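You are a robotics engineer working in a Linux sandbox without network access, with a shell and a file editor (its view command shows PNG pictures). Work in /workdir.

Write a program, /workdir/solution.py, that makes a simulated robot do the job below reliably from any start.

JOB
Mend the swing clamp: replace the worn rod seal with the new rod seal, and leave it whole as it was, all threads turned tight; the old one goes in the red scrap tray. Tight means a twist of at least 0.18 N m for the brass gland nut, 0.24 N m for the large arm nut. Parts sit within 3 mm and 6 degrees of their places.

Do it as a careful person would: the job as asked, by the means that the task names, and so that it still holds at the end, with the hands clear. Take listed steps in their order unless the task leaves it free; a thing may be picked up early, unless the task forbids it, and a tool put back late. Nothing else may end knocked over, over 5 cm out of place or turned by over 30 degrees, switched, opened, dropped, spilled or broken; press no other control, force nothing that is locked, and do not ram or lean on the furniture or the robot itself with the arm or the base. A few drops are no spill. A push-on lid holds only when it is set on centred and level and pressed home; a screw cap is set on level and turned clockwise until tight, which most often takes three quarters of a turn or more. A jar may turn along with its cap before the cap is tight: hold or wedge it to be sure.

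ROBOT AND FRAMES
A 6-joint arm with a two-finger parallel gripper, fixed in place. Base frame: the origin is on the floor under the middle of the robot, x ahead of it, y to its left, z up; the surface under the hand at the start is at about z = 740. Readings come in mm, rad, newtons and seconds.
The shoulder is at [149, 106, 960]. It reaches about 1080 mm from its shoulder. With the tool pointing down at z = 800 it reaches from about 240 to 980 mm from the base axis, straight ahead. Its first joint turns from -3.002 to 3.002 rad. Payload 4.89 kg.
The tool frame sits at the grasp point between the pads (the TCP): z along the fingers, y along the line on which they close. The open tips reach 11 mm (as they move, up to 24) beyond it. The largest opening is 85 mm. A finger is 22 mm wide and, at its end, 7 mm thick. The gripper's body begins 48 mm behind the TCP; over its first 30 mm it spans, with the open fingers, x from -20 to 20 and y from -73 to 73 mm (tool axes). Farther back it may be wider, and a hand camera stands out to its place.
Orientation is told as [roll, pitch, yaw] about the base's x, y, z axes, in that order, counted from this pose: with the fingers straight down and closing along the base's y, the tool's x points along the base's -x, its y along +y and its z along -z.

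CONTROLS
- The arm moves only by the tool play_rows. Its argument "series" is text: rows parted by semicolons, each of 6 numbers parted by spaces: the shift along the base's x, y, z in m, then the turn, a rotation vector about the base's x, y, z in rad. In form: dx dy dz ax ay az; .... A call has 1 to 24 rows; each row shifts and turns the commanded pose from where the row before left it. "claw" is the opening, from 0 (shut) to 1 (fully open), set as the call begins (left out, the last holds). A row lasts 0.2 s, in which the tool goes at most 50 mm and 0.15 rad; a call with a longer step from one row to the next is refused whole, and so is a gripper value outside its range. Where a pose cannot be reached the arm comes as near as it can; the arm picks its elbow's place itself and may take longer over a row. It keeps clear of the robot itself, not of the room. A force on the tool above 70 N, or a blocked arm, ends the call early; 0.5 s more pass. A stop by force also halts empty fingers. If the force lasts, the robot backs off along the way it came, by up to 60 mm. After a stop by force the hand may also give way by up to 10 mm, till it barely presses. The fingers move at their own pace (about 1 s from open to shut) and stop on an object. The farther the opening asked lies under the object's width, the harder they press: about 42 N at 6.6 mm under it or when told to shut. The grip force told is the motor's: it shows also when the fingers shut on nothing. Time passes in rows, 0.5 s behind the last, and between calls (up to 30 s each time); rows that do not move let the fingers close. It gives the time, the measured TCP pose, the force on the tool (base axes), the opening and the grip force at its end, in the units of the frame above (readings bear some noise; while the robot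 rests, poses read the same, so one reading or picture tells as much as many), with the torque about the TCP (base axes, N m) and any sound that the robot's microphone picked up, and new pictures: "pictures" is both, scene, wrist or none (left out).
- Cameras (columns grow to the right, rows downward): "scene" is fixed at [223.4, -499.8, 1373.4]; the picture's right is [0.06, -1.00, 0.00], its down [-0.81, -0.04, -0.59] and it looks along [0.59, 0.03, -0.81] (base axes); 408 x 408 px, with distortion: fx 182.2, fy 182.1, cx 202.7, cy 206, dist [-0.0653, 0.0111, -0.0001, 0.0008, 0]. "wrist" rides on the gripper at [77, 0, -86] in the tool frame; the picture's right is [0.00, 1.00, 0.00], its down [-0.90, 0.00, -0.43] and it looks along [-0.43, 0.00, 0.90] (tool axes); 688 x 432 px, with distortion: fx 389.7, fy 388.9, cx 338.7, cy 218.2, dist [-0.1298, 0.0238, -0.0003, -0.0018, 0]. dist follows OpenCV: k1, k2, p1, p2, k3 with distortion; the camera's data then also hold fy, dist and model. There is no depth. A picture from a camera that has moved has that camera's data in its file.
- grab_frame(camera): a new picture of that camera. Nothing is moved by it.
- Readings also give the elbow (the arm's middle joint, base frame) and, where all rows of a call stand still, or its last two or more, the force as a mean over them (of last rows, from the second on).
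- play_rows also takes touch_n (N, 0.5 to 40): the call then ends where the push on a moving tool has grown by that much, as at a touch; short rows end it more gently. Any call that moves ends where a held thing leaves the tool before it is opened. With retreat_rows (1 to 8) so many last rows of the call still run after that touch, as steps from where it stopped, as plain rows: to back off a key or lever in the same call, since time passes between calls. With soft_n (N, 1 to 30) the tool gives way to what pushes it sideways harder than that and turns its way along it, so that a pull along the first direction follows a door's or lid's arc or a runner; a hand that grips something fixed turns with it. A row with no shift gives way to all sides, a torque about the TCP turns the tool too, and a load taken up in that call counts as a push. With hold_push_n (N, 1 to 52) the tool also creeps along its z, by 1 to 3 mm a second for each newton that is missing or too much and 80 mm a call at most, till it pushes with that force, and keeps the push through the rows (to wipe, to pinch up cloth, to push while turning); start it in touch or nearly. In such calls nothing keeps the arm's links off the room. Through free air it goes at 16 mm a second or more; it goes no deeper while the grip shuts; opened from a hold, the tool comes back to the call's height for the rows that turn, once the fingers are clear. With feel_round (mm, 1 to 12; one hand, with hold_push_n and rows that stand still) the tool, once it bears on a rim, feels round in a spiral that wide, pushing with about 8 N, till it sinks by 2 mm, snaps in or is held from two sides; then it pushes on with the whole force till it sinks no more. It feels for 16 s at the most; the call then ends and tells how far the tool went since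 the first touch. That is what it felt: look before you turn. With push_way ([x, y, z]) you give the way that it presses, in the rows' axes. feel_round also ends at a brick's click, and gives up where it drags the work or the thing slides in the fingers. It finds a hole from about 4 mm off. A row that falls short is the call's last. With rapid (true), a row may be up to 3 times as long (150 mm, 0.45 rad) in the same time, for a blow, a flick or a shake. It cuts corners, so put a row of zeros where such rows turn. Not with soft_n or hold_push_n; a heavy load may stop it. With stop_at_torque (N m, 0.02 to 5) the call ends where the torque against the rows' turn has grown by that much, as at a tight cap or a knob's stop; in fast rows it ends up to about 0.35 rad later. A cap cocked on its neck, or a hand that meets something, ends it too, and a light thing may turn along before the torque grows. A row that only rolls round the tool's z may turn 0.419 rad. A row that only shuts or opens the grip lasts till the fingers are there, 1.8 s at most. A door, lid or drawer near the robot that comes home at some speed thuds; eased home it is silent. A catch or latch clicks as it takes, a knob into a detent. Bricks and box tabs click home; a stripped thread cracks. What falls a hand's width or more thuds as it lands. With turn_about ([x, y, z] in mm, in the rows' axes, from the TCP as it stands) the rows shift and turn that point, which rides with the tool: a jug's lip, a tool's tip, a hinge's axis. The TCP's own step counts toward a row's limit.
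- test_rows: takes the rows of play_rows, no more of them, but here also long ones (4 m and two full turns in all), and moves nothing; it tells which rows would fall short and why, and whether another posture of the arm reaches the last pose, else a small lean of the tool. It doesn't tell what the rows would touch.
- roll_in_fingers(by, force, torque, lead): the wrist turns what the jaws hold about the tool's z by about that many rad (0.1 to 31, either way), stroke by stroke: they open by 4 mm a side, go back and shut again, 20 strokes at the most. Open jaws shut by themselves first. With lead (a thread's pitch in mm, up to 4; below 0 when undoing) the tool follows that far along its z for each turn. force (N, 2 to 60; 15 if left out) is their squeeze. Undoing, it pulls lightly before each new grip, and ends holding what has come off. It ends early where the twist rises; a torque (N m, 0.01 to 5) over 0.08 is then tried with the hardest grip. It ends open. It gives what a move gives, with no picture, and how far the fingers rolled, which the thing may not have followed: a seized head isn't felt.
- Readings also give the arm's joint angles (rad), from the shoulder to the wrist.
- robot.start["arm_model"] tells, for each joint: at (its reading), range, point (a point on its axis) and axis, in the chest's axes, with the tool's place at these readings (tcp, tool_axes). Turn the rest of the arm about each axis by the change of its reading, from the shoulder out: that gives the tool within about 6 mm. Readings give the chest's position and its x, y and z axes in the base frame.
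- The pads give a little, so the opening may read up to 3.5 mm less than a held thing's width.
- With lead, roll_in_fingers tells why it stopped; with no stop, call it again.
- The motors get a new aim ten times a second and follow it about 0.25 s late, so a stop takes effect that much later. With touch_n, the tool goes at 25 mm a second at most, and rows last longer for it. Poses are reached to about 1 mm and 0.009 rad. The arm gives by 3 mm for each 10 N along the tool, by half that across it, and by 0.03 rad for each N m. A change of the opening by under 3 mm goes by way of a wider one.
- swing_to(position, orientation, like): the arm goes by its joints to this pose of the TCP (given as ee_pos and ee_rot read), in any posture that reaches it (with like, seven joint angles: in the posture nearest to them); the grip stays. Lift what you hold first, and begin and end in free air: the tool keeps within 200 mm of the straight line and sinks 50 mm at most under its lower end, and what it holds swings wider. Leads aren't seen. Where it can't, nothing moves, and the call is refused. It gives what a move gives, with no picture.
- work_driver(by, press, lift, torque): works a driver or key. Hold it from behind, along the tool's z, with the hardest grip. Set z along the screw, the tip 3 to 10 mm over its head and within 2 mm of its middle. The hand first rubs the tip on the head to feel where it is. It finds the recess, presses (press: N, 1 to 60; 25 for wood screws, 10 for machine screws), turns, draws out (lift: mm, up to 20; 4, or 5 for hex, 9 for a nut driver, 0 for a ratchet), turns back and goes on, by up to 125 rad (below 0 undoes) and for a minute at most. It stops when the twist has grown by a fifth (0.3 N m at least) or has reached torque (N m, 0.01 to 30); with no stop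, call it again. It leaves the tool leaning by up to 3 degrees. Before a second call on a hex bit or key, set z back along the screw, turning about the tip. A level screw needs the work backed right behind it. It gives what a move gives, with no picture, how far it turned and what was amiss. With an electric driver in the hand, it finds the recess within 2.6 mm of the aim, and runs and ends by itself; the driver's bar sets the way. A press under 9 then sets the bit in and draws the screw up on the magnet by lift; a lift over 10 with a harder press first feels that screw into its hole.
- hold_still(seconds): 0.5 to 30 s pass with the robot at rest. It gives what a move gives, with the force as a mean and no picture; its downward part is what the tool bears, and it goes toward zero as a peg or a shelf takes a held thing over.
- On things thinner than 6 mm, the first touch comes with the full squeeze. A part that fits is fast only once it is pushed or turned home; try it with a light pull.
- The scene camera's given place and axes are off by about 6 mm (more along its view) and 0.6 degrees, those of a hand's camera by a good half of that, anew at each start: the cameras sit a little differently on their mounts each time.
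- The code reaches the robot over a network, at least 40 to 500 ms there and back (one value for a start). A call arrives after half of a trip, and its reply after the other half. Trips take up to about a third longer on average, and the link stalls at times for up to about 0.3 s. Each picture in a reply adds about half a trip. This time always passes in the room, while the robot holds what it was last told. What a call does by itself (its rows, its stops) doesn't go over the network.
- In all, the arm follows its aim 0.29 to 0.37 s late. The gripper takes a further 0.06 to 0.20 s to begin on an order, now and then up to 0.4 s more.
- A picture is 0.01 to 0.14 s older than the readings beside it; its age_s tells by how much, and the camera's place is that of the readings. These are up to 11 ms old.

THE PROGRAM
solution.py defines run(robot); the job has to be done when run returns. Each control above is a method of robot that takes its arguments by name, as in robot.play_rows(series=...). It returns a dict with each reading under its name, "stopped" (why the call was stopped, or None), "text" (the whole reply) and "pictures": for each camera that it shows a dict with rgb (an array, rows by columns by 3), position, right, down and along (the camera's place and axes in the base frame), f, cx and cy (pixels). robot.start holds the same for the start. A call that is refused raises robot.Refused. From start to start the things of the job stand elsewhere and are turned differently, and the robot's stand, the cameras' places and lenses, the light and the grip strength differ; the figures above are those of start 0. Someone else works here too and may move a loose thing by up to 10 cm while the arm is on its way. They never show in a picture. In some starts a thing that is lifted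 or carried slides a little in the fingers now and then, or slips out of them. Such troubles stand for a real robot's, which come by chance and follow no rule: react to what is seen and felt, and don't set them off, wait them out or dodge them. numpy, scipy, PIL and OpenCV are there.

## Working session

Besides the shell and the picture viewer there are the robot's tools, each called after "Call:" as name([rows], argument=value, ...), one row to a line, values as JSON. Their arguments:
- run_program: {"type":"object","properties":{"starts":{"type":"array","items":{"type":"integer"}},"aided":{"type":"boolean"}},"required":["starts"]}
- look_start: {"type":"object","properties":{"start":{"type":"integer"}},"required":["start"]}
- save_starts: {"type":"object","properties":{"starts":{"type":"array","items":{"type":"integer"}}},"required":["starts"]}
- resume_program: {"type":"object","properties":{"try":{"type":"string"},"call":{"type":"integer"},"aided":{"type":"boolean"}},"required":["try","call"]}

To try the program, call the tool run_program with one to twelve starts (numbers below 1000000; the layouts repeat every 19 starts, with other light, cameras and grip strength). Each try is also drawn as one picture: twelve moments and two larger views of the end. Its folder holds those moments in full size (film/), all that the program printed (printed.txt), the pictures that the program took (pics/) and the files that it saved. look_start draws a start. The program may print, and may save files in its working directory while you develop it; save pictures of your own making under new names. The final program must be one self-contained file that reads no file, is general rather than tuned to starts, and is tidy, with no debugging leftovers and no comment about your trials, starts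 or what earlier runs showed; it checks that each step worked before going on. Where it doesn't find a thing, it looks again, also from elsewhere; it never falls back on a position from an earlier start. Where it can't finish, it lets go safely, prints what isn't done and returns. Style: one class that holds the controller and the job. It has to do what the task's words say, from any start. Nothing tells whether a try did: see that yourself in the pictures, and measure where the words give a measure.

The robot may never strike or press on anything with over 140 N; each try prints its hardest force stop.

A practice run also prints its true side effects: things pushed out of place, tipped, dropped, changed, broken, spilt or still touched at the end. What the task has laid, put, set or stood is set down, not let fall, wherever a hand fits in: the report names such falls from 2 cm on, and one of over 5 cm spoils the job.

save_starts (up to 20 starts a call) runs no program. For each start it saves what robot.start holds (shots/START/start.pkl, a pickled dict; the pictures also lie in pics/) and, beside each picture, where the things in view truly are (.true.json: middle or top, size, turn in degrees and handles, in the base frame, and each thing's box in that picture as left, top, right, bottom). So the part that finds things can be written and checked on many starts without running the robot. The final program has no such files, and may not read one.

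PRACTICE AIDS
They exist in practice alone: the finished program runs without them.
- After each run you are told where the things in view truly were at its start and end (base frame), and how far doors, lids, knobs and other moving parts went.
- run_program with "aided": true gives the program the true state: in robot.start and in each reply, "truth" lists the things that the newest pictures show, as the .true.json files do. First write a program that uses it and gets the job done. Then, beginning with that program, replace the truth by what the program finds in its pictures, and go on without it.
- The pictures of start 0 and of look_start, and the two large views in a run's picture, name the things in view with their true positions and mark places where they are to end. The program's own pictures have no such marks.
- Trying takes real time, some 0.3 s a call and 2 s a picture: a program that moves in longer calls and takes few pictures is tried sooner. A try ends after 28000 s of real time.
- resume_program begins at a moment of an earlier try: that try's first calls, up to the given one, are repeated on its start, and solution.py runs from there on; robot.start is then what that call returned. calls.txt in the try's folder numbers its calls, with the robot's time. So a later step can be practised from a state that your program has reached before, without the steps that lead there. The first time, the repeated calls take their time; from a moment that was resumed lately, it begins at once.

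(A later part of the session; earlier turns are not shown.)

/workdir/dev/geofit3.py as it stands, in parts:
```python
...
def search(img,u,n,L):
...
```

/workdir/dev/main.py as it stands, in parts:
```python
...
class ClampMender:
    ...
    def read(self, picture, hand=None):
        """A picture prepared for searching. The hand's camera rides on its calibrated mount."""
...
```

```bash
cd /workdir && for s in 8 20; do echo == $s; grep -v share runs/033_start$s/log.txt | grep -v "  fit" | head -70; done
```

```text
== 8
     0 STEP find_clamp  calls 0
    43 STEP find_loose_things  calls 18
    65 STEP remove large arm nut calls 26
   159   slid large arm nut True [ 1.87  0.22 -1.02 -0.   -0.26  0.  ]
   169 STEP remove clamp arm calls 54
   189   slid clamp arm True [ 0.31 -0.03 -0.06 -0.   -0.02  0.  ]
   200 STEP remove brass gland nut calls 68
   365   slid brass gland nut True [-0.63 -0.05 -0.95  0.   -0.94  0.  ]
   377 STEP remove brass gland nut calls 132
   540   slid brass gland nut True [-1.72 -0.01 -9.63 -0.    0.29 -0.  ]
   552 STEP remove gland plate calls 196
   571 PRINT Setback: the gland plate slipped out of the fingers.
   571 RECOVER
   600   slid gland plate True [-0.16 -0.07 -0.85 -0.    0.31  0.  ]
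   605   slid gland plate True [-0.06  0.02  0.04  0.    0.07 -0.  ]
   622 STEP scrap worn rod seal calls 221
   676 STEP install new rod seal calls 241
   708   slid new rod seal True [-0.46  0.06  0.21 -0.    0.36 -0.  ]
   726 feel None None
   734 feel [-0.1, 0.6, 0.1] stopped in row 3: it sank and bears again, or is held from two sides; the commanded pose is now the measured one
   744 STEP install gland plate calls 267
   802   slid gland plate True [-0.06  0.33 -0.23 -0.    0.15  0.  ]
   812 feel [0.2, 0.8, -21.9] stopped in row 3: it sank and bears again, or is held from two sides; the commanded pose is now the measured one
   822 feel [-0.2, 0.4, -0.2] stopped in row 3: it sank and bears again, or is held from two sides; the commanded pose is now the measured one
   832 STEP install brass gland nut calls 298
   860   slid brass gland nut True [ 0.18  0.03  0.33  0.   -0.26 -0.  ]
  1069 PRINT The brass gland nut is tightened to 0.29 N m.
  1072 STEP install brass gland nut calls 406
  1106   slid brass gland nut True [-0.13 -0.05 -0.03 -0.   -0.33  0.  ]
  1311 PRINT The brass gland nut is tightened to 0.27 N m.
  1314 STEP install clamp arm calls 511
  1347   slid clamp arm True [ 0.63 -0.09 -0.9   0.    0.16 -0.  ]
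  1361 feel [0.5, -0.1, 0.0] stopped in row 3: it sank and bears again, or is held from two sides; the commanded pose is now the measured one
  1369 STEP install large arm nut calls 537
  1394   slid large arm nut True [ 0.23 -0.09 -0.12 -0.   -0.62  0.  ]
  1523 PRINT The large arm nut is tightened to 0.44 N m.
  1526 STEP scrap worn rod seal calls 603
  1533 PRINT The clamp is mended.
  1533 RECOVER
== 20
     0 STEP find_clamp  calls 0
    52 STEP find_loose_things  calls 23
    80 STEP remove large arm nut calls 34
   177   slid large arm nut True [ 1.09  0.19 -0.9   0.   -0.03  0.  ]
   189 STEP remove clamp arm calls 64
   211   slid clamp arm True [-0.08 -0.1   0.19 -0.    0.25  0.  ]
   223 STEP remove brass gland nut calls 79
   395   slid brass gland nut True [ 2.12 -0.07 -1.2  -0.   -0.76  0.  ]
   403   slid brass gland nut True [-0.1   0.01  0.06  0.    0.39  0.  ]
   410   slid brass gland nut True [ 0.03 -0.09  0.09 -0.   -0.41 -0.  ]
   423 STEP remove brass gland nut calls 149
   598   slid brass gland nut True [-0.14 -0.11 -2.09 -0.   -1.14 -0.  ]
   612 STEP remove gland plate calls 217
   640   slid gland plate True [ 0.65 -0.07 -0.29  0.    0.15  0.  ]
   654 STEP scrap worn rod seal calls 233
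   703 STEP install new rod seal calls 252
   736   slid new rod seal True [-0.45 -0.09  0.48  0.    0.23  0.  ]
   751 feel [-0.4, 0.4, -66.1] None
   762 STEP install gland plate calls 275
   796   slid gland plate True [ 0.11  0.11  0.08  0.    0.04 -0.  ]
   810 feel [-0.1, -0.1, -47.5] stopped in row 3: it sank and bears again, or is held from two sides; the commanded pose is now the measured one
   820 STEP install brass gland nut calls 299
   853   slid brass gland nut True [ 1.07 -0.22 -0.21 -0.   -0.38  0.  ]
  1053 PRINT The brass gland nut is tightened to 0.27 N m.
  1056 STEP install brass gland nut calls 398
  1086 PRINT Setback: the brass gland nut slipped out of the fingers.
  1086 RECOVER
  1152   slid brass gland nut True [-0.03 -0.17 -0.61  0.   -0.3  -0.  ]
  1232   slid brass gland nut True [ 1.09 -0.06 -1.46 -0.   -0.5  -0.  ]
  1438 PRINT The brass gland nut is tightened to 0.29 N m.
  1441 STEP install clamp arm calls 560
  1474   slid clamp arm True [-0.   -0.1  -0.36  0.    0.34  0.  ]
  1483 feel [-0.8, -0.5, -12.2] stopped in row 3: it sank and bears again, or is held from two sides; the commanded pose is now the measured one
  1491 STEP install large arm nut calls 584
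  1522   slid large arm nut True [ 0.71 -0.07  0.03 -0.    0.26  0.  ]
  1655 PRINT The large arm nut is tightened to 0.42 N m.
  1658 STEP scrap worn rod seal calls 653
  1665 PRINT The clamp is mended.
  1665 RECOVER
```

View /workdir/runs/033_start8/film.png

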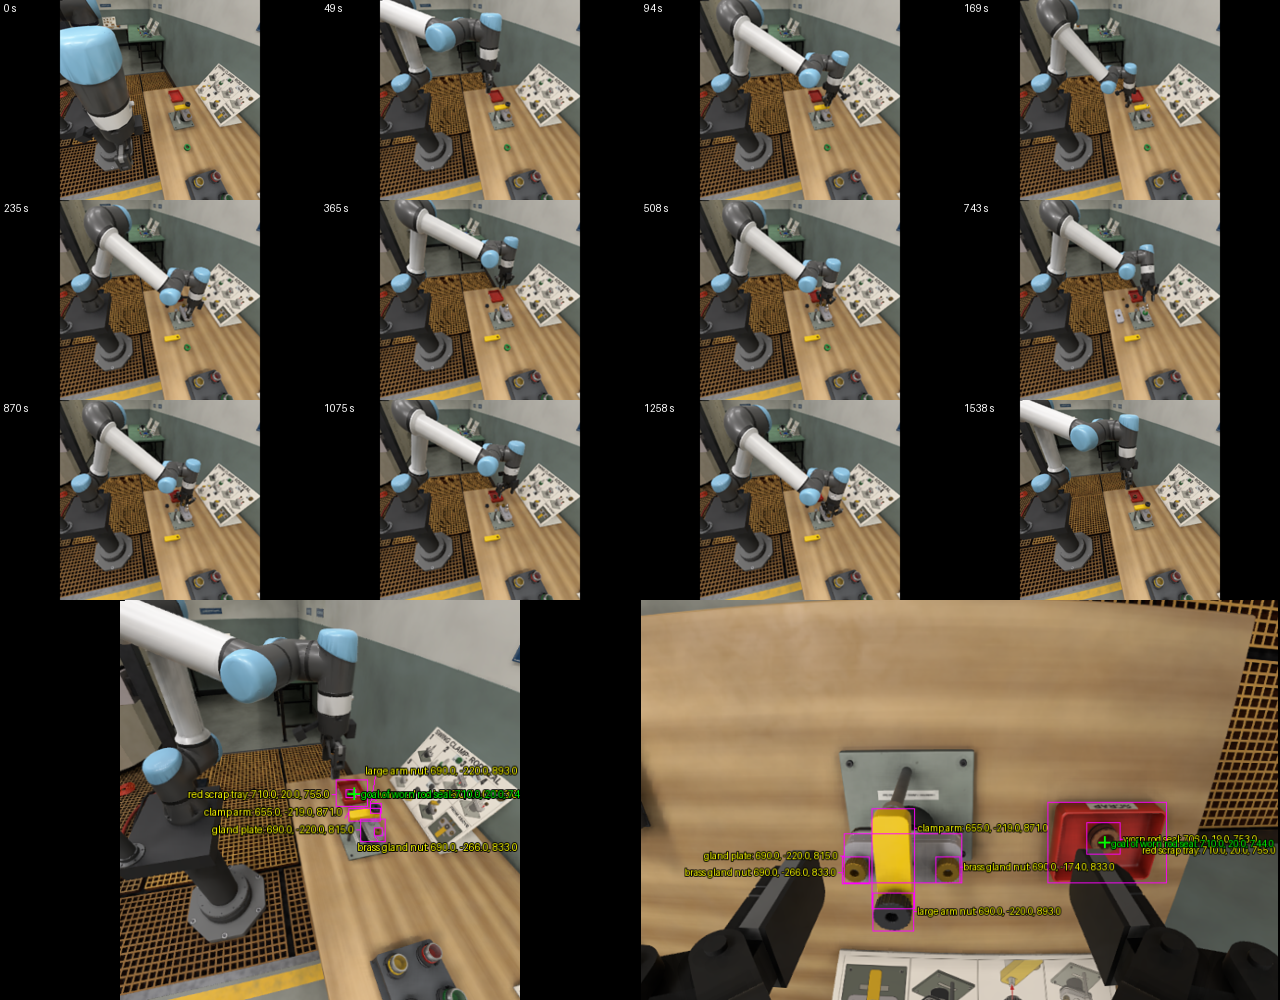

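```bash
cd /workdir && python3 dev/mv.py 033_start8 550 600 2>/dev/null | cut -c1-230 | head -40; echo; python3 dev/mv.py 033_start8 708 830 2>/dev/null | cut -c1-230 | head -60; cat dev/mv.py | head -20
```

```text
 550 1 34 aim [595.27 7.89 778.1 ] [ 0. -0.01 0. ] err [ 0.03 0.21 0. -4. -1.9 -5.02] F [0.27, 0.02, 0.12] M [-0.02, 0.0, 0.0] w 34.4 g 0.0 
 552 6 - {touch_n: 15} aim [595.27 7.89 808.1 ] [ 0. -0.01 0. ] err [ 0.03 -0.19 0.9 -4. -1.9 -5.02] F [1.0, 0.0, -0.2] M [0.01, 0.02, 0.01] w 34.4 g 0.0 
 554 4 62 aim [595.27 7.89 941.81] [ 0. -0.01 0. ] err [-1.17 0.81 1.99 -4. -1.9 -5.02] F [-0.4, -0.1, 0.6] M [-0.03, 0.0, 0.01] w 62.7 g 0.0 
 558 14 62 aim [ 689.73 -185.12 931.31] [ 0. 0. -1.57] err [-0.33 0.12 -0.71 -1. 3. -3.64] F [0.3, -0.25, 0.05] M [-0.03, 0.0, 0.03] w 62.7 g 0.0 
 559 1 - {pic: wrist} aim [ 689.73 -185.12 931.31] [ 0. 0. -1.57] err [-0.33 0.22 -0.61 -2. 4. -2.64] F [-0.21, 0.09, 0.07] M [0.0, 0.0, 0.01] w 62.7 g 0.1 
 566 26 - {touch_n: 4.0} aim [ 689.73 -185.12 830. ] [ 0. 0. -1.57] err [-0.03 0.12 -0.3 -2. 4. -2.64] F [0.8, 0.1, -0.2] M [0.03, -0.05, 0.01] w 62.6 g 0.1 
 568 1 0 aim [ 689.73 -185.12 830. ] [ 0. 0. -1.57] err [ 0.07 0.12 -0.4 -2. 2. -2.64] F [-0.02, 0.23, 0.4] M [0.13, 0.07, 0.02] w 49.9 g 40.0 
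 571 21 - {touch_n: 15} aim [ 689.73 -185.12 879.1 ] [ 0. 0. -1.57] err [ 0.17 0.22 0. -2. 2. -2.64] F [0.6, -0.2, -0.2] M [-0.01, 0.0, -0.02] w 0.1 g 31.9 row 12: the held thing left the to
 572 1 12.1 aim [ 689.9 -184.9 879.1] [-0. -0. -1.57] err [ 0.1 0. -0.2 0. 0. 0. ] F [-0.09, 0.0, -0.06] M [-0.02, 0.01, 0.0] w 11.9 g 0.0 
 576 13 - {touch_n: 15} aim [ 689.9 -184.9 941.81] [-0. -0. -1.57] err [-0.1 0.8 -1.01 -2. 0. -0. ] F [-0.2, 0.7, -0.8] M [0.02, -0.04, 0.02] w 11.9 g 0.1 
 578 3 62 aim [ 689.73 -185.12 931.31] [ 0. 0. -1.57] err [ 0.07 0.22 -1.01 -2. 4. -2.64] F [-0.02, 0.04, 0.21] M [0.04, 0.0, 0.01] w 62.4 g 0.1 
 579 1 - {pic: wrist} aim [ 689.73 -185.12 931.31] [ 0. 0. -1.57] err [ 0.07 0.22 -0.91 -2. 2. -2.64] F [-0.08, 0.02, 0.11] M [0.04, 0.02, -0.01] w 62.4 g 0.1 
 586 26 - {touch_n: 4.0} aim [ 689.73 -185.12 830.3 ] [ 0. 0. -1.57] err [ 0.87 -0.28 -1.6 -2. 4. -2.64] F [0.6, -0.3, 0.5] M [0.04, 0.01, 0.02] w 62.4 g 0.0 
 588 1 0 aim [ 689.73 -185.12 830.3 ] [ 0. 0. -1.57] err [ 0.77 -0.18 -1.6 -2. 2. -2.64] F [-0.07, 0.16, 0.57] M [0.09, -0.03, -0.02] w 49.7 g 39.4 
 593 21 - {touch_n: 15} aim [ 689.73 -185.12 931.31] [ 0. 0. -1.57] err [ 0.27 0.72 -0.61 0. 4. -2.64] F [0.8, -0.9, -2.9] M [0.06, 0.05, 0.01] w 49.7 g 39.7 
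 596 10 - aim [ 509.76 -173.4 941.81] [-0. -0. -1.57] err [ 0.54 1.3 -3.91 2. 2. -2.79] F [-0.41, 0.01, -2.18] M [0.08, 0.0, -0.03] w 49.7 g 39.9 
 598 3 - aim [ 509.76 -173.4 941.81] [-0. -0. -1.57] err [-0.96 -0.5 1.49 0.01 -4. 3.22] F [-0.08, 0.18, -2.17] M [0.09, -0.01, -0.02] w 49.7 g 39.6 
 599 3 - aim [ 509.76 -173.4 941.81] [-0. -0. -1.57] err [ 0.34 0.3 -0.31 0.01 -4. 3.22] F [-0.18, -0.43, -2.38] M [0.11, -0.03, 0.01] w 49.7 g 39.9 
 600 1 - {pic: wrist} aim [ 509.76 -173.4 941.81] [-0. -0. -1.57] err [ 0.34 0.3 -0.31 0.01 -4. 3.22] F [0.05, -0.14, -2.18] M [0.09, 0.01, 0.03] w 49.7 g 39.9 

 708 1 - {pic: wrist} aim [ 689.74 -213.12 939.41] [ 0. -0.52 -1.57] err [-0.04 -0.18 -0.31 5.59 -1.75 -4.64] F [0.31, -0.14, -0.12] M [-0.02, 0.0, 0.0] w 35.2 g 40.0 
 710 3 - aim [ 689.83 -213.68 934.94] [-0.01 -0.53 -1.57] err [-0.53 -0.12 -0.54 1.26 4.31 -2.38] F [0.04, 0.01, -0.37] M [-0.05, 0.03, 0.03] w 35.2 g 39.5 
 713 27 - {touch_n: 4.0} aim [ 689.83 -213.68 898.7 ] [-0.01 -0.53 -1.57] err [ 0.07 0.48 0. 3.26 3.45 -1.88] F [2.9, 0.7, -1.0] M [0.03, -0.05, 0.04] w 35.2 g 40.5 row 12: the force on the 
 726 3 - {hold_push_n: 5, feel_round: 3, push_way: [0, 0, -1]} aim [ 689.6 -213.6 858.4] [-0. -0.53 -1.57] err [0. 0. 0. 0. 0. 0.] F [3.73, 2.06, 1.33] M [0.05, -0.06, 0.01] w 35.2 g 40.0 
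 727 8 - {touch_n: 4.0} aim [ 689.6 -213.6 851.8] [-0. -0.53 -1.57] err [ 0.2 0.2 0. -2. 4.32 -0.51] F [0.1, 0.8, -0.5] M [0.0, -0.06, -0.02] w 35.2 g 39.5 row 4: the force on the tool chang
 734 3 - {hold_push_n: 5, feel_round: 3, push_way: [0, 0, -1]} aim [ 689.7 -212.5 833.2] [-0. -0.53 -1.57] err [0. 0. 0. 0. 0. 0.] F [0.02, 0.51, 2.98] M [-0.03, 0.03, -0.01] w 35.2 g 39.8 r
 735 2 - {touch_n: 4.0} aim [ 689.7 -212.5 833.2] [-0. -0.53 -1.57] err [0. 0. 0. 0. 0. 0.] F [0.9, -0.3, -0.3] M [0.02, -0.03, 0.01] w 35.2 g 40.3 row 2: the force on the tool changed by as
 736 3 - aim [ 689.67 -212.5 833.2 ] [-0. -0.53 -1.57] err [ 0.03 0. 0. 1. -1.72 -1.35] F [0.22, 0.03, -0.02] M [0.01, 0.02, -0.01] w 35.2 g 39.7 
 738 1 46 aim [ 689.67 -212.5 833.2 ] [-0. -0.53 -1.57] err [ 0.03 0. -0.1 -1. -1.72 -2.34] F [-0.06, 0.13, -0.01] M [0.04, 0.0, -0.01] w 46.6 g 0.0 
 744 22 - {touch_n: 15} aim [ 689.67 -212.5 939.41] [-0. -0.53 -1.57] err [ 0.23 0.3 -2.31 1. -1.72 -1.35] F [0.0, 0.4, -0.7] M [0.01, 0.01, 0.01] w 46.6 g 0.0 
 744 1 - {pic: wrist} aim [ 689.67 -212.5 939.41] [-0. -0.53 -1.57] err [ 0.23 0.2 -2.21 -0. -1.72 -1.35] F [-0.06, -0.03, 0.09] M [-0.02, -0.01, -0.01] w 46.6 g 0.0 
 750 18 85 aim [ 514.27 -162.13 942.72] [0. 0. 0.] err [-0.47 -0.07 -1.62 0. 2. -4. ] F [-0.28, 0.0, -0.06] M [-0.04, 0.03, 0.0] w 85.2 g 0.1 
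 751 3 - aim [ 514.27 -162.13 942.72] [0. 0. 0.] err [-0.57 -0.17 -0.62 -0. 2. 5. ] F [0.0, 0.04, 0.41] M [-0.02, 0.01, -0.01] w 85.2 g 0.1 
 752 1 - {pic: wrist} aim [ 514.27 -162.13 942.72] [0. 0. 0.] err [-0.57 -0.17 -0.62 -0. 2. 5. ] F [0.14, -0.22, -0.2] M [0.0, 0.0, 0.0] w 85.2 g 0.1 
 756 4 85 aim [ 471.41 -163.1 941.81] [ 0. -0.2 0. ] err [-0.21 -1.2 0.29 0. -1. 5. ] F [-0.51, 0.08, 0.15] M [-0.03, -0.02, -0.03] w 85.2 g 0.1 
 757 1 - {pic: wrist} aim [ 471.41 -163.1 941.81] [ 0. -0.2 0. ] err [-0.11 -1.2 0.29 0. -1. 5. ] F [0.01, -0.35, -0.1] M [0.01, -0.01, 0.02] w 85.2 g 0.1 
 760 12 85 aim [ 505.48 -113.95 941.81] [ 0. -0.2 -1.3] err [ 1.02 -0.95 -0.01 2.89 0.81 7. ] F [0.07, 0.38, 0.02] M [-0.02, -0.01, 0.01] w 85.2 g 0.0 
 761 1 - {pic: wrist} aim [ 505.48 -113.95 941.81] [ 0. -0.2 -1.3] err [ 1.02 -0.95 -0.01 2.89 0.81 7. ] F [-0.01, -0.01, -0.01] M [-0.02, 0.02, 0.05] w 85.2 g 0.1 
 767 21 85 aim [ 509.66 -209.07 941.81] [ 0. -0.2 1.3] err [ 0.54 -0.63 0.49 2.89 -0.79 7. ] F [0.03, 0.03, 0.0] M [0.02, 0.01, 0.01] w 85.2 g 0.1 
 768 1 - {pic: wrist} aim [ 509.66 -209.07 941.81] [ 0. -0.2 1.3] err [ 0.54 -0.73 0.49 2.89 -0.79 7. ] F [-0.16, 0.18, 0.06] M [-0.01, -0.02, 0.01] w 85.2 g 0.0 
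 776 23 68 aim [ 520.89 -125.99 941.81] [ 0.02 0. -1.57] err [ 0.21 -1.11 0.19 -3.46 -0.3 3.19] F [0.2, 0.2, 0.0] M [0.0, -0.04, 0.05] w 68.4 g 0.1 
 784 29 68 {touch_n: 8} aim [ 520.89 -125.99 808.22] [ 0.02 0. -1.57] err [ 0.61 -1.21 2.88 -3.46 0.7 4.19] F [0.11, 0.01, 0.06] M [0.01, 0.01, -0.02] w 68.4 g 0.1 
 785 3 - aim [ 520.89 -125.99 808.22] [ 0.02 0. -1.57] err [-0.19 0.19 -0.32 1.54 -2.29 -1.81] F [0.08, 0.31, 0.0] M [0.02, 0.0, -0.01] w 68.4 g 0.0 
 786 1 - {pic: wrist} aim [ 520.89 -125.99 808.22] [ 0.02 0. -1.57] err [-0.19 0.09 -0.22 1.54 -2.29 -1.81] F [-0.07, 0.0, 0.16] M [0.02, -0.01, 0.02] w 68.4 g 0.0 
 788 6 - {touch_n: 8} aim [ 520.99 -125.73 788.69] [ 0.02 0. -1.57] err [-0.49 0.53 -0.89 1.54 -2.29 -0.59] F [0.06, -0.12, -0.18] M [-0.01, -0.01, -0.01] w 68.4 g 0.1 
 791 7 - {touch_n: 4.0} aim [ 520.99 -125.73 763.69] [ 0.02 0. -1.57] err [-1.29 0.93 -1.59 1.54 -2.29 -0.59] F [0.3, 0.9, -0.7] M [0.0, -0.02, -0.02] w 68.4 g 0.0 
 793 1 0 aim [ 520.99 -125.73 763.69] [ 0.02 0. -1.57] err [-1.19 1.03 -1.39 1.54 -0.29 -0.58] F [0.06, 0.04, 0.56] M [-0.12, -0.03, -0.05] w 50.3 g 39.3 
 794 3 - {touch_n: 15} aim [ 520.99 -125.73 778.69] [ 0.02 0. -1.57] err [-1.19 -0.07 -1.79 3.54 -2.29 -0.59] F [0.5, 0.4, -2.5] M [0.05, -0.01, -0.02] w 50.3 g 39.6 
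 797 5 - aim [ 520.99 -125.73 941.81] [ 0.02 0. -1.57] err [-1.89 3.03 -2.81 5.54 -0.29 -0.58] F [-0.4, 0.2, -1.5] M [0.06, -0.04, 0.0] w 50.3 g 39.3 
 800 10 - aim [ 689.73 -185.12 931.31] [ 0. 0. -1.57] err [-0.13 0.82 -1.31 4. -2. -0.64] F [0.6, -0.29, -2.0] M [0.12, 0.02, -0.03] w 50.3 g 39.5 
 801 3 - aim [ 689.73 -185.12 931.31] [ 0. 0. -1.57] err [ 0.47 -0.28 0.49 -4. -0. -0.64] F [0.02, 0.24, -2.35] M [0.05, 0.0, 0.02] w 50.3 g 39.4 
 802 1 - {pic: wrist} aim [ 689.73 -185.12 931.31] [ 0. 0. -1.57] err [ 0.47 -0.28 0.59 -4. -0. -0.64] F [0.15, -0.24, -2.58] M [0.08, 0.02, -0.01] w 50.3 g 39.8 
 804 3 - aim [ 689.42 -184.1 926.08] [ 0. -0. -1.57] err [ 0.98 -0.2 0.72 -2.95 0.29 -0.02] F [-0.15, -0.1, -2.47] M [0.09, -0.01, 0.0] w 50.3 g 39.4 
 808 26 - {touch_n: 4.0} aim [ 689.42 -184.1 875.9 ] [ 0. -0. -1.57] err [-0.32 -0.2 0. 1.05 0.29 1.98] F [2.2, 0.4, -2.1] M [0.07, -0.01, 0.07] w 50.3 g 39.7 row 15: the force on the tool c
 812 3 - {hold_push_n: 5, feel_round: 3, push_way: [0, 0, -1]} aim [ 689.5 -183.6 854.1] [ 0.01 -0. -1.57] err [0. 0. 0. 0. 0. 0.] F [0.21, 0.68, -0.39] M [0.06, -0.03, -0.01] w 50.3 g 39.4 
 814 8 - {touch_n: 4.0} aim [ 689.5 -183.6 847.7] [ 0.01 -0. -1.57] err [ 0. -0.5 0. 2. 0.01 -0. ] F [-1.5, -0.5, -2.2] M [0.1, 0.01, -0.07] w 50.3 g 39.2 row 4: the force on the tool change
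 822 3 - {hold_push_n: 5, feel_round: 3, push_way: [0, 0, -1]} aim [ 689.3 -183.7 828.3] [ 0.01 0. -1.55] err [0. 0. 0. 0. 0. 0.] F [-0.26, 0.7, 0.61] M [0.07, -0.05, -0.05] w 50.0 g 39.2 ro
 823 2 - {touch_n: 4.0} aim [ 689.3 -183.7 828.3] [ 0.01 0. -1.55] err [ 0. 0. 0. 1. 0.02 -0. ] F [0.2, 0.2, -2.1] M [0.07, 0.04, -0.03] w 50.0 g 38.7 row 2: the force on the tool changed by
 825 3 - aim [ 689.99 -183.7 828.3 ] [ 0.01 0. -1.57] err [ 0.31 -0.1 0.5 -4. 2. 1.96] F [0.13, 0.13, -2.22] M [0.07, -0.01, -0.03] w 50.0 g 38.5 
 826 1 62 aim [ 689.99 -183.7 828.3 ] [ 0.01 0. -1.57] err [ 0.31 -0.1 0.5 -4. 2. 1.96] F [-0.01, 0.11, -0.43] M [0.02, 0.0, 0.03] w 61.6 g 0.1 
import sys,re
run,a,b=sys.argv[1],float(sys.argv[2]),float(sys.argv[3])
for l in open('/workdir/runs/%s/moves.txt'%run):
    if a<=float(l.split()[0])<=b:
        l=re.sub(r'\s+',' ',l.replace("'",'').replace('stop_at_torque','sat').replace('pictures','pic').replace('None','-').replace('{}','').replace('stopped in ',''))
        print(l[:190])
```

```bash
cd /workdir && python3 - <<'E'
import ast,re,collections
src=open('dev/main.py').read(); t=ast.parse(src)
names=collections.Counter(re.findall(r'[A-Za-z_]\w*',src))
defs=[n.name for n in ast.walk(t) if isinstance(n,(ast.FunctionDef,ast.ClassDef))]
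print('defs used once:',[d for d in defs if names[d]<2])
top=[x.id for n in t.body if isinstance(n,ast.Assign) for tt in n.targets for x in ast.walk(tt) if isinstance(x,ast.Name)]
print('constants used once:',[d for d in top if names[d]<2])
for f in ast.walk(t):
    if isinstance(f,ast.FunctionDef):
        st={x.id for x in ast.walk(f) if isinstance(x,ast.Name) and isinstance(x.ctx,ast.Store)}|{a.arg for a in f.args.args}
        ld={x.id for x in ast.walk(f) if isinstance(x,ast.Name) and isinstance(x.ctx,ast.Load)}
        u=st-ld-{'_','self','cls'}
        if u: print(f.name,u)
print([l for l in src.splitlines() if re.search(r'open\(|pickle|truth|start \d|trial|TODO|debug',l)])
E
grep -n "#" dev/main.py; cp dev/main.py solution.py; md5sum solution.py
```

```text
defs used once: ['run', '__init__']
constants used once: []
read {'mask'}
[]
19:# ---------------------------------------------------------------------------- geometry
165:# ---------------------------------------------------------------------------- the things
204:TABLE_GUESS = 740.0     # the table's height until it has been measured
205:TRANSIT = 202.0         # the grasp point travels this high over the table, clear of the clamp
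208:TIPPED = 0.5            # a part that leans by more than this does not stand upright
210:SNUG = 0.12             # the twist, in N m, at which a nut has met its seat
272:    # ------------------------------------------------------------------------ moving
407:    # ------------------------------------------------------------------------ pictures
624:    # ------------------------------------------------------------------------ finding things
844:    # ------------------------------------------------------------------------ handling
1021:    # ------------------------------------------------------------------------ threads
1112:    # ------------------------------------------------------------------------ the job
55ba1e3443647ef5a947e5b0e2dd2343  solution.py
```

Call:
run_program(starts=[101,102,103,104,105,106,107,108,109,110,111,112])

```text
start 101: the program ran to its end; ended at 1715 s after 844 calls; force stops 0; side effects: none; picture: runs/034_start101/film.png
truly, at the start (base frame, mm): new rod seal middle [652.0, -372.0, 749.0], turned -148.0 degrees; gland plate middle [690.0, -220.0, 815.0], turned -90.0 degrees; clamp arm middle [655.0, -220.0, 871.0], turned -90.0 degrees; brass gland nut middle [690.0, -174.0, 833.0], turned -90.0 degrees; brass gland nut middle [690.0, -266.0, 833.0], turned -90.0 degrees; large arm nut middle [690.0, -220.0, 893.0], turned -90.0 degrees; scrap top [710.0, 20.0, 744.0], turned -90.0 degrees; yellow-ringed chuck middle [585.0, -605.0, 803.0], turned 0.0 degrees; red-ringed chuck middle [665.0, -605.0, 803.0], turned -90.0 degrees; blue-ringed chuck middle [585.0, -685.0, 803.0], turned 0.0 degrees
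truly, at the end (base frame, mm): gland plate middle [690.0, -220.0, 815.0], turned -90.0 degrees; clamp arm middle [655.0, -219.0, 871.0], turned -91.0 degrees; brass gland nut middle [690.0, -174.0, 833.0], turned -107.0 degrees; brass gland nut middle [690.0, -266.0, 833.0], turned 85.0 degrees; large arm nut middle [690.0, -220.0, 893.0], turned -107.0 degrees; worn rod seal middle [710.0, 23.0, 753.0], turned 78.0 degrees; scrap top [710.0, 20.0, 744.0], turned -90.0 degrees; red scrap tray middle [710.0, 20.0, 755.0], turned -90.0 degrees
Setback: the brass gland nut slipped out of the fingers.
The brass gland nut is tightened to 0.30 N m.
The brass gland nut is tightened to 0.27 N m.
The large arm nut is tightened to 0.36 N m.
The clamp is mended.

start 102: the program ran to its end; ended at 1446 s after 710 calls; force stops 0; side effects: none; picture: runs/034_start102/film.png
truly, at the start (base frame, mm): new rod seal middle [700.0, -295.0, 749.0], turned -24.0 degrees; gland plate middle [740.0, -170.0, 815.0], turned -90.0 degrees; clamp arm middle [705.0, -170.0, 871.0], turned -90.0 degrees; brass gland nut middle [740.0, -124.0, 833.0], turned -90.0 degrees; brass gland nut middle [740.0, -216.0, 833.0], turned -90.0 degrees; large arm nut middle [740.0, -170.0, 893.0], turned -90.0 degrees; scrap top [760.0, 70.0, 744.0], turned -90.0 degrees
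truly, at the end (base frame, mm): gland plate middle [740.0, -170.0, 815.0], turned -90.0 degrees; clamp arm middle [705.0, -169.0, 871.0], turned -91.0 degrees; brass gland nut middle [740.0, -124.0, 833.0], turned -49.0 degrees; brass gland nut middle [740.0, -216.0, 833.0], turned -94.0 degrees; large arm nut middle [740.0, -170.0, 893.0], turned -110.0 degrees; worn rod seal middle [758.0, 74.0, 753.0], turned 90.0 degrees; scrap top [760.0, 70.0, 744.0], turned -90.0 degrees; red scrap tray middle [760.0, 70.0, 755.0], turned -90.0 degrees; leaflet middle [949.0, -246.0, 873.0], turned -82.0 degrees
Setback: the brass gland nut is no longer where it was seen.
The brass gland nut is tightened to 0.26 N m.
The brass gland nut is tightened to 0.31 N m.
The large arm nut is tightened to 0.42 N m.
The clamp is mended.

start 103: the program ran to its end; ended at 1520 s after 751 calls; force stops 0; side effects: none; picture: runs/034_start103/film.png
truly, at the start (base frame, mm): new rod seal middle [629.0, -424.0, 749.0], turned 5.0 degrees; gland plate middle [690.0, -220.0, 815.0], turned -90.0 degrees; clamp arm middle [655.0, -220.0, 871.0], turned -90.0 degrees; brass gland nut middle [690.0, -174.0, 833.0], turned -90.0 degrees; brass gland nut middle [690.0, -266.0, 833.0], turned -90.0 degrees; large arm nut middle [690.0, -220.0, 893.0], turned -90.0 degrees; scrap top [710.0, 20.0, 744.0], turned -90.0 degrees; red scrap tray middle [710.0, 20.0, 755.0], turned -90.0 degrees
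truly, at the end (base frame, mm): gland plate middle [690.0, -220.0, 815.0], turned -89.0 degrees; clamp arm middle [655.0, -219.0, 871.0], turned -91.0 degrees; brass gland nut middle [690.0, -174.0, 833.0], turned -29.0 degrees; brass gland nut middle [690.0, -266.0, 833.0], turned -142.0 degrees; large arm nut middle [690.0, -220.0, 893.0], turned -109.0 degrees; worn rod seal middle [710.0, 22.0, 753.0], turned 90.0 degrees; scrap top [710.0, 20.0, 744.0], turned -90.0 degrees; red scrap tray middle [710.0, 20.0, 755.0], turned -90.0 degrees
The brass gland nut is tightened to 0.29 N m.
The brass gland nut is tightened to 0.28 N m.
The large arm nut is tightened to 0.41 N m.
The clamp is mended.

start 104: the program ran to its end; ended at 1470 s after 743 calls; force stops 0; side effects: none; picture: runs/034_start104/film.png
truly, at the start (base frame, mm): new rod seal middle [801.0, -492.0, 749.0], turned 137.0 degrees; gland plate middle [840.0, -270.0, 815.0], turned -90.0 degrees; clamp arm middle [805.0, -270.0, 871.0], turned -90.0 degrees; brass gland nut middle [840.0, -224.0, 833.0], turned -90.0 degrees; large arm nut middle [840.0, -270.0, 893.0], turned -90.0 degrees; scrap top [860.0, -30.0, 744.0], turned -90.0 degrees
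truly, at the end (base frame, mm): gland plate middle [840.0, -270.0, 815.0], turned -90.0 degrees; clamp arm middle [805.0, -269.0, 879.0], turned 88.0 degrees; brass gland nut middle [840.0, -224.0, 833.0], turned -27.0 degrees; brass gland nut middle [840.0, -316.0, 833.0], turned -140.0 degrees; large arm nut middle [840.0, -270.0, 893.0], turned -109.0 degrees; worn rod seal middle [861.0, -31.0, 753.0], turned -90.0 degrees; scrap top [860.0, -30.0, 744.0], turned -90.0 degrees; red scrap tray middle [860.0, -30.0, 755.0], turned -90.0 degrees
Setback: the gland plate is no longer where it was seen.
The brass gland nut is tightened to 0.30 N m.
The brass gland nut is tightened to 0.28 N m.
Setback: the clamp arm slipped out of the fingers.
The large arm nut is tightened to 0.40 N m.
The clamp is mended.

start 105: the program ran to its end; ended at 1458 s after 666 calls; force stops 0; side effects: none; picture: runs/034_start105/film.png
truly, at the start (base frame, mm): new rod seal middle [638.0, -303.0, 749.0], turned 118.0 degrees; gland plate middle [840.0, -320.0, 815.0], turned -90.0 degrees; clamp arm middle [805.0, -320.0, 871.0], turned -90.0 degrees; brass gland nut middle [840.0, -274.0, 833.0], turned -90.0 degrees; large arm nut middle [840.0, -320.0, 893.0], turned -90.0 degrees; scrap top [860.0, -80.0, 744.0], turned -90.0 degrees; red scrap tray middle [860.0, -80.0, 755.0], turned -90.0 degrees
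truly, at the end (base frame, mm): gland plate middle [840.0, -320.0, 815.0], turned -90.0 degrees; clamp arm middle [805.0, -319.0, 871.0], turned -92.0 degrees; brass gland nut middle [840.0, -274.0, 833.0], turned -113.0 degrees; brass gland nut middle [840.0, -366.0, 833.0], turned -50.0 degrees; large arm nut middle [840.0, -320.0, 893.0], turned -107.0 degrees; worn rod seal middle [861.0, -77.0, 753.0], turned -90.0 degrees; scrap top [860.0, -80.0, 744.0], turned -90.0 degrees; red scrap tray middle [860.0, -80.0, 755.0], turned -90.0 degrees
The brass gland nut is tightened to 0.29 N m.
The brass gland nut is tightened to 0.29 N m.
The large arm nut is tightened to 0.40 N m.
The clamp is mended.

start 106: the program ran to its end; ended at 1361 s after 692 calls; force stops 0; side effects: cl gland on the floor; picture: runs/034_start106/film.png
truly, at the start (base frame, mm): new rod seal middle [777.0, -310.0, 749.0], turned 63.0 degrees; gland plate middle [740.0, -170.0, 815.0], turned -90.0 degrees; clamp arm middle [705.0, -170.0, 871.0], turned -90.0 degrees; brass gland nut middle [740.0, -124.0, 833.0], turned -90.0 degrees; large arm nut middle [740.0, -170.0, 893.0], turned -90.0 degrees; scrap top [760.0, 70.0, 744.0], turned -90.0 degrees; red scrap tray middle [760.0, 70.0, 755.0], turned -90.0 degrees
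truly, at the end (base frame, mm): new rod seal middle [740.0, -170.0, 809.0], turned -76.0 degrees; clamp arm middle [611.0, -39.0, 748.0], turned -90.0 degrees; brass gland nut middle [728.0, -51.0, 749.0], turned -98.0 degrees; brass gland nut middle [655.0, 47.0, 749.0], turned -36.0 degrees; large arm nut middle [667.0, -314.0, 750.0], turned 158.0 degrees; worn rod seal middle [762.0, 70.0, 753.0], turned 90.0 degrees; scrap top [760.0, 70.0, 744.0], turned -90.0 degrees; red scrap tray middle [760.0, 70.0, 755.0], turned -90.0 degrees
Setback: the brass gland nut slipped out of the fingers.
Setback: the gland plate slipped out of the fingers.
Setback: the fingers met something above the gland plate.
Setback: the fingers met something above the gland plate.
Setback: the fingers met something above the gland plate.
Setback: the fingers met something above the gland plate.
Setback: the fingers met something above the gland plate.
Setback: the fingers met something above the gland plate.
Setback: the gland plate slipped out of the fingers.
Setback: the gland plate was not found.
Setback: the gland plate was not found.
Setback: the gland plate was not found.
Setback: the gland plate was not found.
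Setback: the gland plate was not found.
Setback: the gland plate was not found.
Setback: the gland plate was not found.
Stopped, as 8 attempts failed. Not done: fit the gland plate; fit the brass gland nut; fit the brass gland nut; fit the clamp arm; fit the large arm nut; see that the worn rod seal is still in the tray.

start 107: the program ran to its end; ended at 1329 s after 688 calls; force stops 0; side effects: none; picture: runs/034_start107/film.png
truly, at the start (base frame, mm): new rod seal middle [656.0, -169.0, 749.0], turned 105.0 degrees; gland plate middle [840.0, -220.0, 815.0], turned -90.0 degrees; clamp arm middle [805.0, -220.0, 871.0], turned -90.0 degrees; brass gland nut middle [840.0, -266.0, 833.0], turned -90.0 degrees; large arm nut middle [840.0, -220.0, 893.0], turned -90.0 degrees; scrap top [860.0, 20.0, 744.0], turned -90.0 degrees
truly, at the end (base frame, mm): gland plate middle [840.0, -220.0, 815.0], turned -90.0 degrees; clamp arm middle [805.0, -219.0, 871.0], turned -92.0 degrees; brass gland nut middle [840.0, -174.0, 833.0], turned -115.0 degrees; brass gland nut middle [840.0, -266.0, 833.0], turned -105.0 degrees; large arm nut middle [840.0, -220.0, 893.0], turned -108.0 degrees; worn rod seal middle [861.0, 20.0, 753.0], turned 90.0 degrees; scrap top [860.0, 20.0, 744.0], turned -90.0 degrees; red scrap tray middle [860.0, 20.0, 755.0], turned -90.0 degrees; leaflet middle [1054.0, -345.0, 873.0], turned -88.0 degrees
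The brass gland nut is tightened to 0.27 N m.
The brass gland nut is tightened to 0.30 N m.
The large arm nut is tightened to 0.35 N m.
The clamp is mended.

start 108: the program ran to its end; ended at 1468 s after 748 calls; force stops 0; side effects: none; picture: runs/034_start108/film.png
truly, at the start (base frame, mm): new rod seal middle [711.0, -356.0, 749.0], turned -20.0 degrees; gland plate middle [840.0, -220.0, 815.0], turned -90.0 degrees; clamp arm middle [805.0, -220.0, 871.0], turned -90.0 degrees; brass gland nut middle [840.0, -174.0, 833.0], turned -90.0 degrees; brass gland nut middle [840.0, -266.0, 833.0], turned -90.0 degrees; large arm nut middle [840.0, -220.0, 893.0], turned -90.0 degrees; scrap top [860.0, 20.0, 744.0], turned -90.0 degrees
truly, at the end (base frame, mm): gland plate middle [840.0, -220.0, 815.0], turned -91.0 degrees; clamp arm middle [805.0, -219.0, 871.0], turned -92.0 degrees; brass gland nut middle [840.0, -174.0, 833.0], turned -42.0 degrees; brass gland nut middle [840.0, -266.0, 833.0], turned -109.0 degrees; large arm nut middle [840.0, -220.0, 893.0], turned -125.0 degrees; worn rod seal middle [859.0, 19.0, 753.0], turned 90.0 degrees; scrap top [860.0, 20.0, 744.0], turned -90.0 degrees; red scrap tray middle [860.0, 20.0, 755.0], turned -90.0 degrees; leaflet middle [1029.0, -135.0, 873.0], turned -88.0 degrees
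Setback: the new rod seal slipped out of the fingers.
Setback: the gland plate is no longer where it was seen.
The brass gland nut is tightened to 0.27 N m.
The brass gland nut is tightened to 0.28 N m.
Setback: the clamp arm slipped out of the fingers.
Setback: the hand cannot be drawn up.
The large arm nut is tightened to 0.48 N m.
The clamp is mended.

start 109: the program ran to its end; ended at 1599 s after 746 calls; force stops 0; side effects: none; picture: runs/034_start109/film.png
truly, at the start (base frame, mm): new rod seal middle [685.0, -523.0, 749.0], turned -151.0 degrees; gland plate middle [740.0, -370.0, 815.0], turned -90.0 degrees; clamp arm middle [705.0, -370.0, 871.0], turned -90.0 degrees; brass gland nut middle [740.0, -324.0, 833.0], turned -90.0 degrees; brass gland nut middle [740.0, -416.0, 833.0], turned -90.0 degrees; large arm nut middle [740.0, -370.0, 893.0], turned -90.0 degrees; scrap top [760.0, -130.0, 744.0], turned -90.0 degrees
truly, at the end (base frame, mm): gland plate middle [740.0, -370.0, 815.0], turned -90.0 degrees; clamp arm middle [705.0, -369.0, 871.0], turned -91.0 degrees; brass gland nut middle [740.0, -324.0, 833.0], turned -87.0 degrees; brass gland nut middle [740.0, -416.0, 833.0], turned 99.0 degrees; large arm nut middle [740.0, -370.0, 893.0], turned -107.0 degrees; worn rod seal middle [760.0, -128.0, 753.0], turned -90.0 degrees; scrap top [760.0, -130.0, 744.0], turned -90.0 degrees; red scrap tray middle [760.0, -130.0, 755.0], turned -90.0 degrees
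The brass gland nut is tightened to 0.30 N m.
The brass gland nut is tightened to 0.30 N m.
The large arm nut is tightened to 0.35 N m.
The clamp is mended.

start 110: the program ran to its end; ended at 1786 s after 865 calls; force stops 0; side effects: none; picture: runs/034_start110/film.png
truly, at the start (base frame, mm): new rod seal middle [671.0, -188.0, 749.0], turned 20.0 degrees; gland plate middle [740.0, -320.0, 815.0], turned -90.0 degrees; clamp arm middle [705.0, -320.0, 871.0], turned -90.0 degrees; brass gland nut middle [740.0, -274.0, 833.0], turned -90.0 degrees; brass gland nut middle [740.0, -366.0, 833.0], turned -90.0 degrees; large arm nut middle [740.0, -320.0, 893.0], turned -90.0 degrees; scrap top [760.0, -80.0, 744.0], turned -90.0 degrees
truly, at the end (base frame, mm): gland plate middle [740.0, -320.0, 815.0], turned -90.0 degrees; clamp arm middle [705.0, -319.0, 871.0], turned -92.0 degrees; brass gland nut middle [740.0, -274.0, 833.0], turned -138.0 degrees; brass gland nut middle [740.0, -366.0, 833.0], turned -139.0 degrees; large arm nut middle [740.0, -320.0, 893.0], turned -110.0 degrees; worn rod seal middle [761.0, -80.0, 753.0], turned -90.0 degrees; scrap top [760.0, -80.0, 744.0], turned -90.0 degrees; red scrap tray middle [760.0, -80.0, 755.0], turned -90.0 degrees; leaflet middle [990.0, -277.0, 873.0], turned -90.0 degrees
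Setback: the brass gland nut slipped out of the fingers.
Setback: the hand was stopped on its way.
Setback: the fingers met something above the brass gland nut.
The brass gland nut is tightened to 0.28 N m.
The brass gland nut is tightened to 0.27 N m.
The large arm nut is tightened to 0.43 N m.
The clamp is mended.

start 111: the program ran to its end; ended at 950 s after 476 calls; force stops 0; side effects: none; picture: runs/034_start111/film.png
truly, at the start (base frame, mm): new rod seal middle [604.0, -382.0, 749.0], turned -58.0 degrees; gland plate middle [790.0, -170.0, 815.0], turned -90.0 degrees; clamp arm middle [755.0, -170.0, 871.0], turned -90.0 degrees; brass gland nut middle [790.0, -124.0, 833.0], turned -90.0 degrees; brass gland nut middle [790.0, -216.0, 833.0], turned -90.0 degrees; large arm nut middle [790.0, -170.0, 893.0], turned -90.0 degrees; scrap top [810.0, 70.0, 744.0], turned -90.0 degrees; red scrap tray middle [810.0, 70.0, 755.0], turned -90.0 degrees
truly, at the end (base frame, mm): new rod seal middle [790.0, -170.0, 809.0], turned -58.0 degrees; gland plate middle [661.0, -198.0, 749.0], turned -92.0 degrees; clamp arm middle [661.0, 33.0, 748.0], turned -90.0 degrees; brass gland nut middle [791.0, -302.0, 749.0], turned 46.0 degrees; brass gland nut middle [718.0, -37.0, 749.0], turned -135.0 degrees; large arm nut middle [706.0, -314.0, 750.0], turned -23.0 degrees; worn rod seal middle [811.0, 74.0, 753.0], turned 91.0 degrees; scrap top [810.0, 70.0, 744.0], turned -90.0 degrees; red scrap tray middle [810.0, 70.0, 755.0], turned -90.0 degrees
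Setback: the large arm nut slipped out of the fingers.
Setback: the brass gland nut slipped out of the fingers.
Setback: the fingers met something above the gland plate.
Setback: there is no room to grip the gland plate.
Setback: there is no room to grip the gland plate.
Setback: there is no room to grip the gland plate.
Setback: there is no room to grip the gland plate.
Setback: there is no room to grip the gland plate.
Setback: there is no room to grip the gland plate.
Setback: there is no room to grip the gland plate.
Stopped, as 8 attempts failed. Not done: fit the gland plate; fit the brass gland nut; fit the brass gland nut; fit the clamp arm; fit the large arm nut; see that the worn rod seal is still in the tray.

start 112: the program ran to its end; ended at 1434 s after 708 calls; force stops 0; side effects: none; picture: runs/034_start112/film.png
truly, at the start (base frame, mm): new rod seal middle [644.0, -137.0, 749.0], turned -81.0 degrees; gland plate middle [740.0, -270.0, 815.0], turned -90.0 degrees; clamp arm middle [705.0, -270.0, 871.0], turned -90.0 degrees; brass gland nut middle [740.0, -316.0, 833.0], turned -90.0 degrees; large arm nut middle [740.0, -270.0, 893.0], turned -90.0 degrees; scrap top [760.0, -30.0, 744.0], turned -90.0 degrees; yellow-ringed chuck middle [635.0, -655.0, 803.0], turned 0.0 degrees
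truly, at the end (base frame, mm): gland plate middle [740.0, -270.0, 815.0], turned -90.0 degrees; clamp arm middle [705.0, -269.0, 871.0], turned -91.0 degrees; brass gland nut middle [740.0, -224.0, 833.0], turned -96.0 degrees; brass gland nut middle [740.0, -316.0, 833.0], turned -140.0 degrees; large arm nut middle [740.0, -270.0, 893.0], turned -110.0 degrees; worn rod seal middle [760.0, -31.0, 753.0], turned -90.0 degrees; scrap top [760.0, -30.0, 744.0], turned -90.0 degrees; red scrap tray middle [760.0, -30.0, 755.0], turned -90.0 degrees; leaflet middle [941.0, -211.0, 873.0], turned -89.0 degrees
Setback: the gland plate slipped out of the fingers.
The brass gland nut is tightened to 0.27 N m.
The brass gland nut is tightened to 0.28 N m.
The large arm nut is tightened to 0.43 N m.
The clamp is mended.
```

```bash
cd /workdir && md5sum solution.py dev/main.py && ls runs/034_start104 runs/034_start104/pics | head -30; ls runs/034_start104/pics | wc -l; sed -n 1,5p runs/034_start104/calls.txt | cut -c1-300; cat dev/off.py; cat dev/show.py
```

```text
55ba1e3443647ef5a947e5b0e2dd2343  solution.py
55ba1e3443647ef5a947e5b0e2dd2343  dev/main.py
runs/034_start104:
calls.txt
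film
film.png
pics
printed.txt
solution.py

runs/034_start104/pics:
000_scene.json
000_scene.png
000_wrist.json
000_wrist.png
003_wrist.json
003_wrist.png
007_wrist.json
007_wrist.png
012_wrist.json
012_wrist.png
017_wrist.json
017_wrist.png
021_wrist.json
021_wrist.png
026_wrist.json
026_wrist.png
030_wrist.json
030_wrist.png
036_wrist.json
036_wrist.png
040_wrist.json
116
1 1.4 s test_rows
2 4.7 s play_rows
3 5.7 s play_rows
4 7.2 s test_rows
5 9.9 s play_rows
import sys,pickle,time; sys.path.insert(0,'/workdir/dev')
from main import *
class Fake:
    Refused=KeyError
    def __init__(s,start): s.start=start
def ld(n): return pickle.load(open('/workdir/runs/'+n+'.pkl','rb'))
def mk(s,start=None):
    return ClampMender(Fake(start or pickle.load(open(f'/workdir/shots/{s}/start.pkl','rb'))))
def vw(m,n):
    d=ld(n) if isinstance(n,str) else n; m.state=dict(m.state,ee_pos=d['ee_pos'],ee_rot=d['ee_rot'],grip_width=d['w'])
    hand=m.given_camera(d['pic'])@inv(m.nominal_mount); hand[:3,3]=d['ee_pos']; v=m.read(d['pic'],hand); v.rgb=d['pic']['rgb']; v.truth=d.get('truth'); return v
def overlay(m,v,form,pose,others=(),k=3,size=None,gain=0):
    pts,px,nr=m.visible_edges(v,form,pose,list(others))
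    im=(255*(v.rgb[:,:,::-1]/255.)**.7).astype(np.uint8); im[v.clear<.5]=(im[v.clear<.5]*[1.0,.6,.6]+[50,0,0]).clip(0,255)
    c=m.project(v,place(pose,form.edges[:,:3])); lo,hi=c.min(0),c.max(0); mid=(lo+hi)/2; h=(hi-lo).max()/2+14
    if size: k=size/(2*h)
    n=int(round(2*h*k)); M=np.array([[k,0,n/2-k*mid[0]],[0,k,n/2-k*mid[1]]]); im=cv2.warpAffine(im,M,(n,n),flags=cv2.INTER_CUBIC)
    if len(px):
        o,w=m.nearest_edges(v,px,nr,2)
        for q,oo,ww in zip(px,o,w): cv2.circle(im,tuple(np.round((M[:,:2]@q+M[:,2])*8).astype(int)),8,(255,255,0) if abs(oo)<.8 and ww>EDGE_CONTRAST else (0,0,255),-1,cv2.LINE_AA,3)
    return im
def sheet(ims,cols,out='/workdir/pics/m.png'):
    h=max(i.shape[0] for i in ims);w=max(i.shape[1] for i in ims)
    ims=[cv2.copyMakeBorder(i,0,h-i.shape[0],0,w-i.shape[1],0) for i in ims]
    while len(ims)%cols: ims.append(ims[0]*0)
    cv2.imwrite(out,np.vstack([np.hstack(ims[i:i+cols]) for i in range(0,len(ims),cols)]))
def whole(m):
    solids, edges, drums = list(BODY.solids), [BODY.edges], list(BODY.drums)
    for part in m.stack:
        x, y, z = part.seat[:3, 3]; offset = np.array([x, y, 0, 0, 0, z, z])
        solids += [solid + offset for solid in part.shape.solids]; drums += [solid + offset for solid in part.shape.drums]; edges.append(part.shape.edges + [x, y, z, 0, 0, 0])
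    return shape(solids, edges, drums)
np.set_printoptions(precision=2,suppress=True,linewidth=200)
def lv(run,n,m=None):
    d=pickle.load(open('/workdir/runs/%s/v%03d.pkl'%(run,n),'rb')); d['pic']['rgb']=cv2.imdecode(d['png'],1)
    if m is None: m=mk(0,pickle.load(open('/workdir/runs/%s/start.pkl'%run,'rb')))
    m.mount,m.clamp,m.tray,m.in_hand=d['mount'],d['clamp'],d['tray'],d['in_hand']
    if m.clamp is not None: m.table=m.clamp[2,3]
    for p,q in zip(m.parts,d['poses']): p.pose=q
    m.held=next((p for p in m.parts if p.name==d['held'] and p.pose is None),None)
    v=vw(m,d); v.step=d['step']; return m,v
def fits(run):
    f=open('/workdir/runs/%s/fits.pkl'%run,'rb'); out=[]
    while True:
        try: out.append(pickle.load(f))
        except EOFError: return out
def label(im,t): cv2.putText(im,t,(3,12),0,0.42,(0,255,255),1,cv2.LINE_AA); return im
from off import *
# show.py run:n run:n ...  (whole pictures)
ims=[]
for a in sys.argv[1:]:
    if ':' in a: run,a=a.split(':')
    m,v=lv(run,int(a)); ims.append(label(cv2.resize((255*(v.rgb[:,:,::-1]/255.)**.8).astype(np.uint8),None,fx=.8,fy=.8,interpolation=cv2.INTER_AREA),'%s v%s %s'%(run,a,v.step)))
sheet(ims,3)
```

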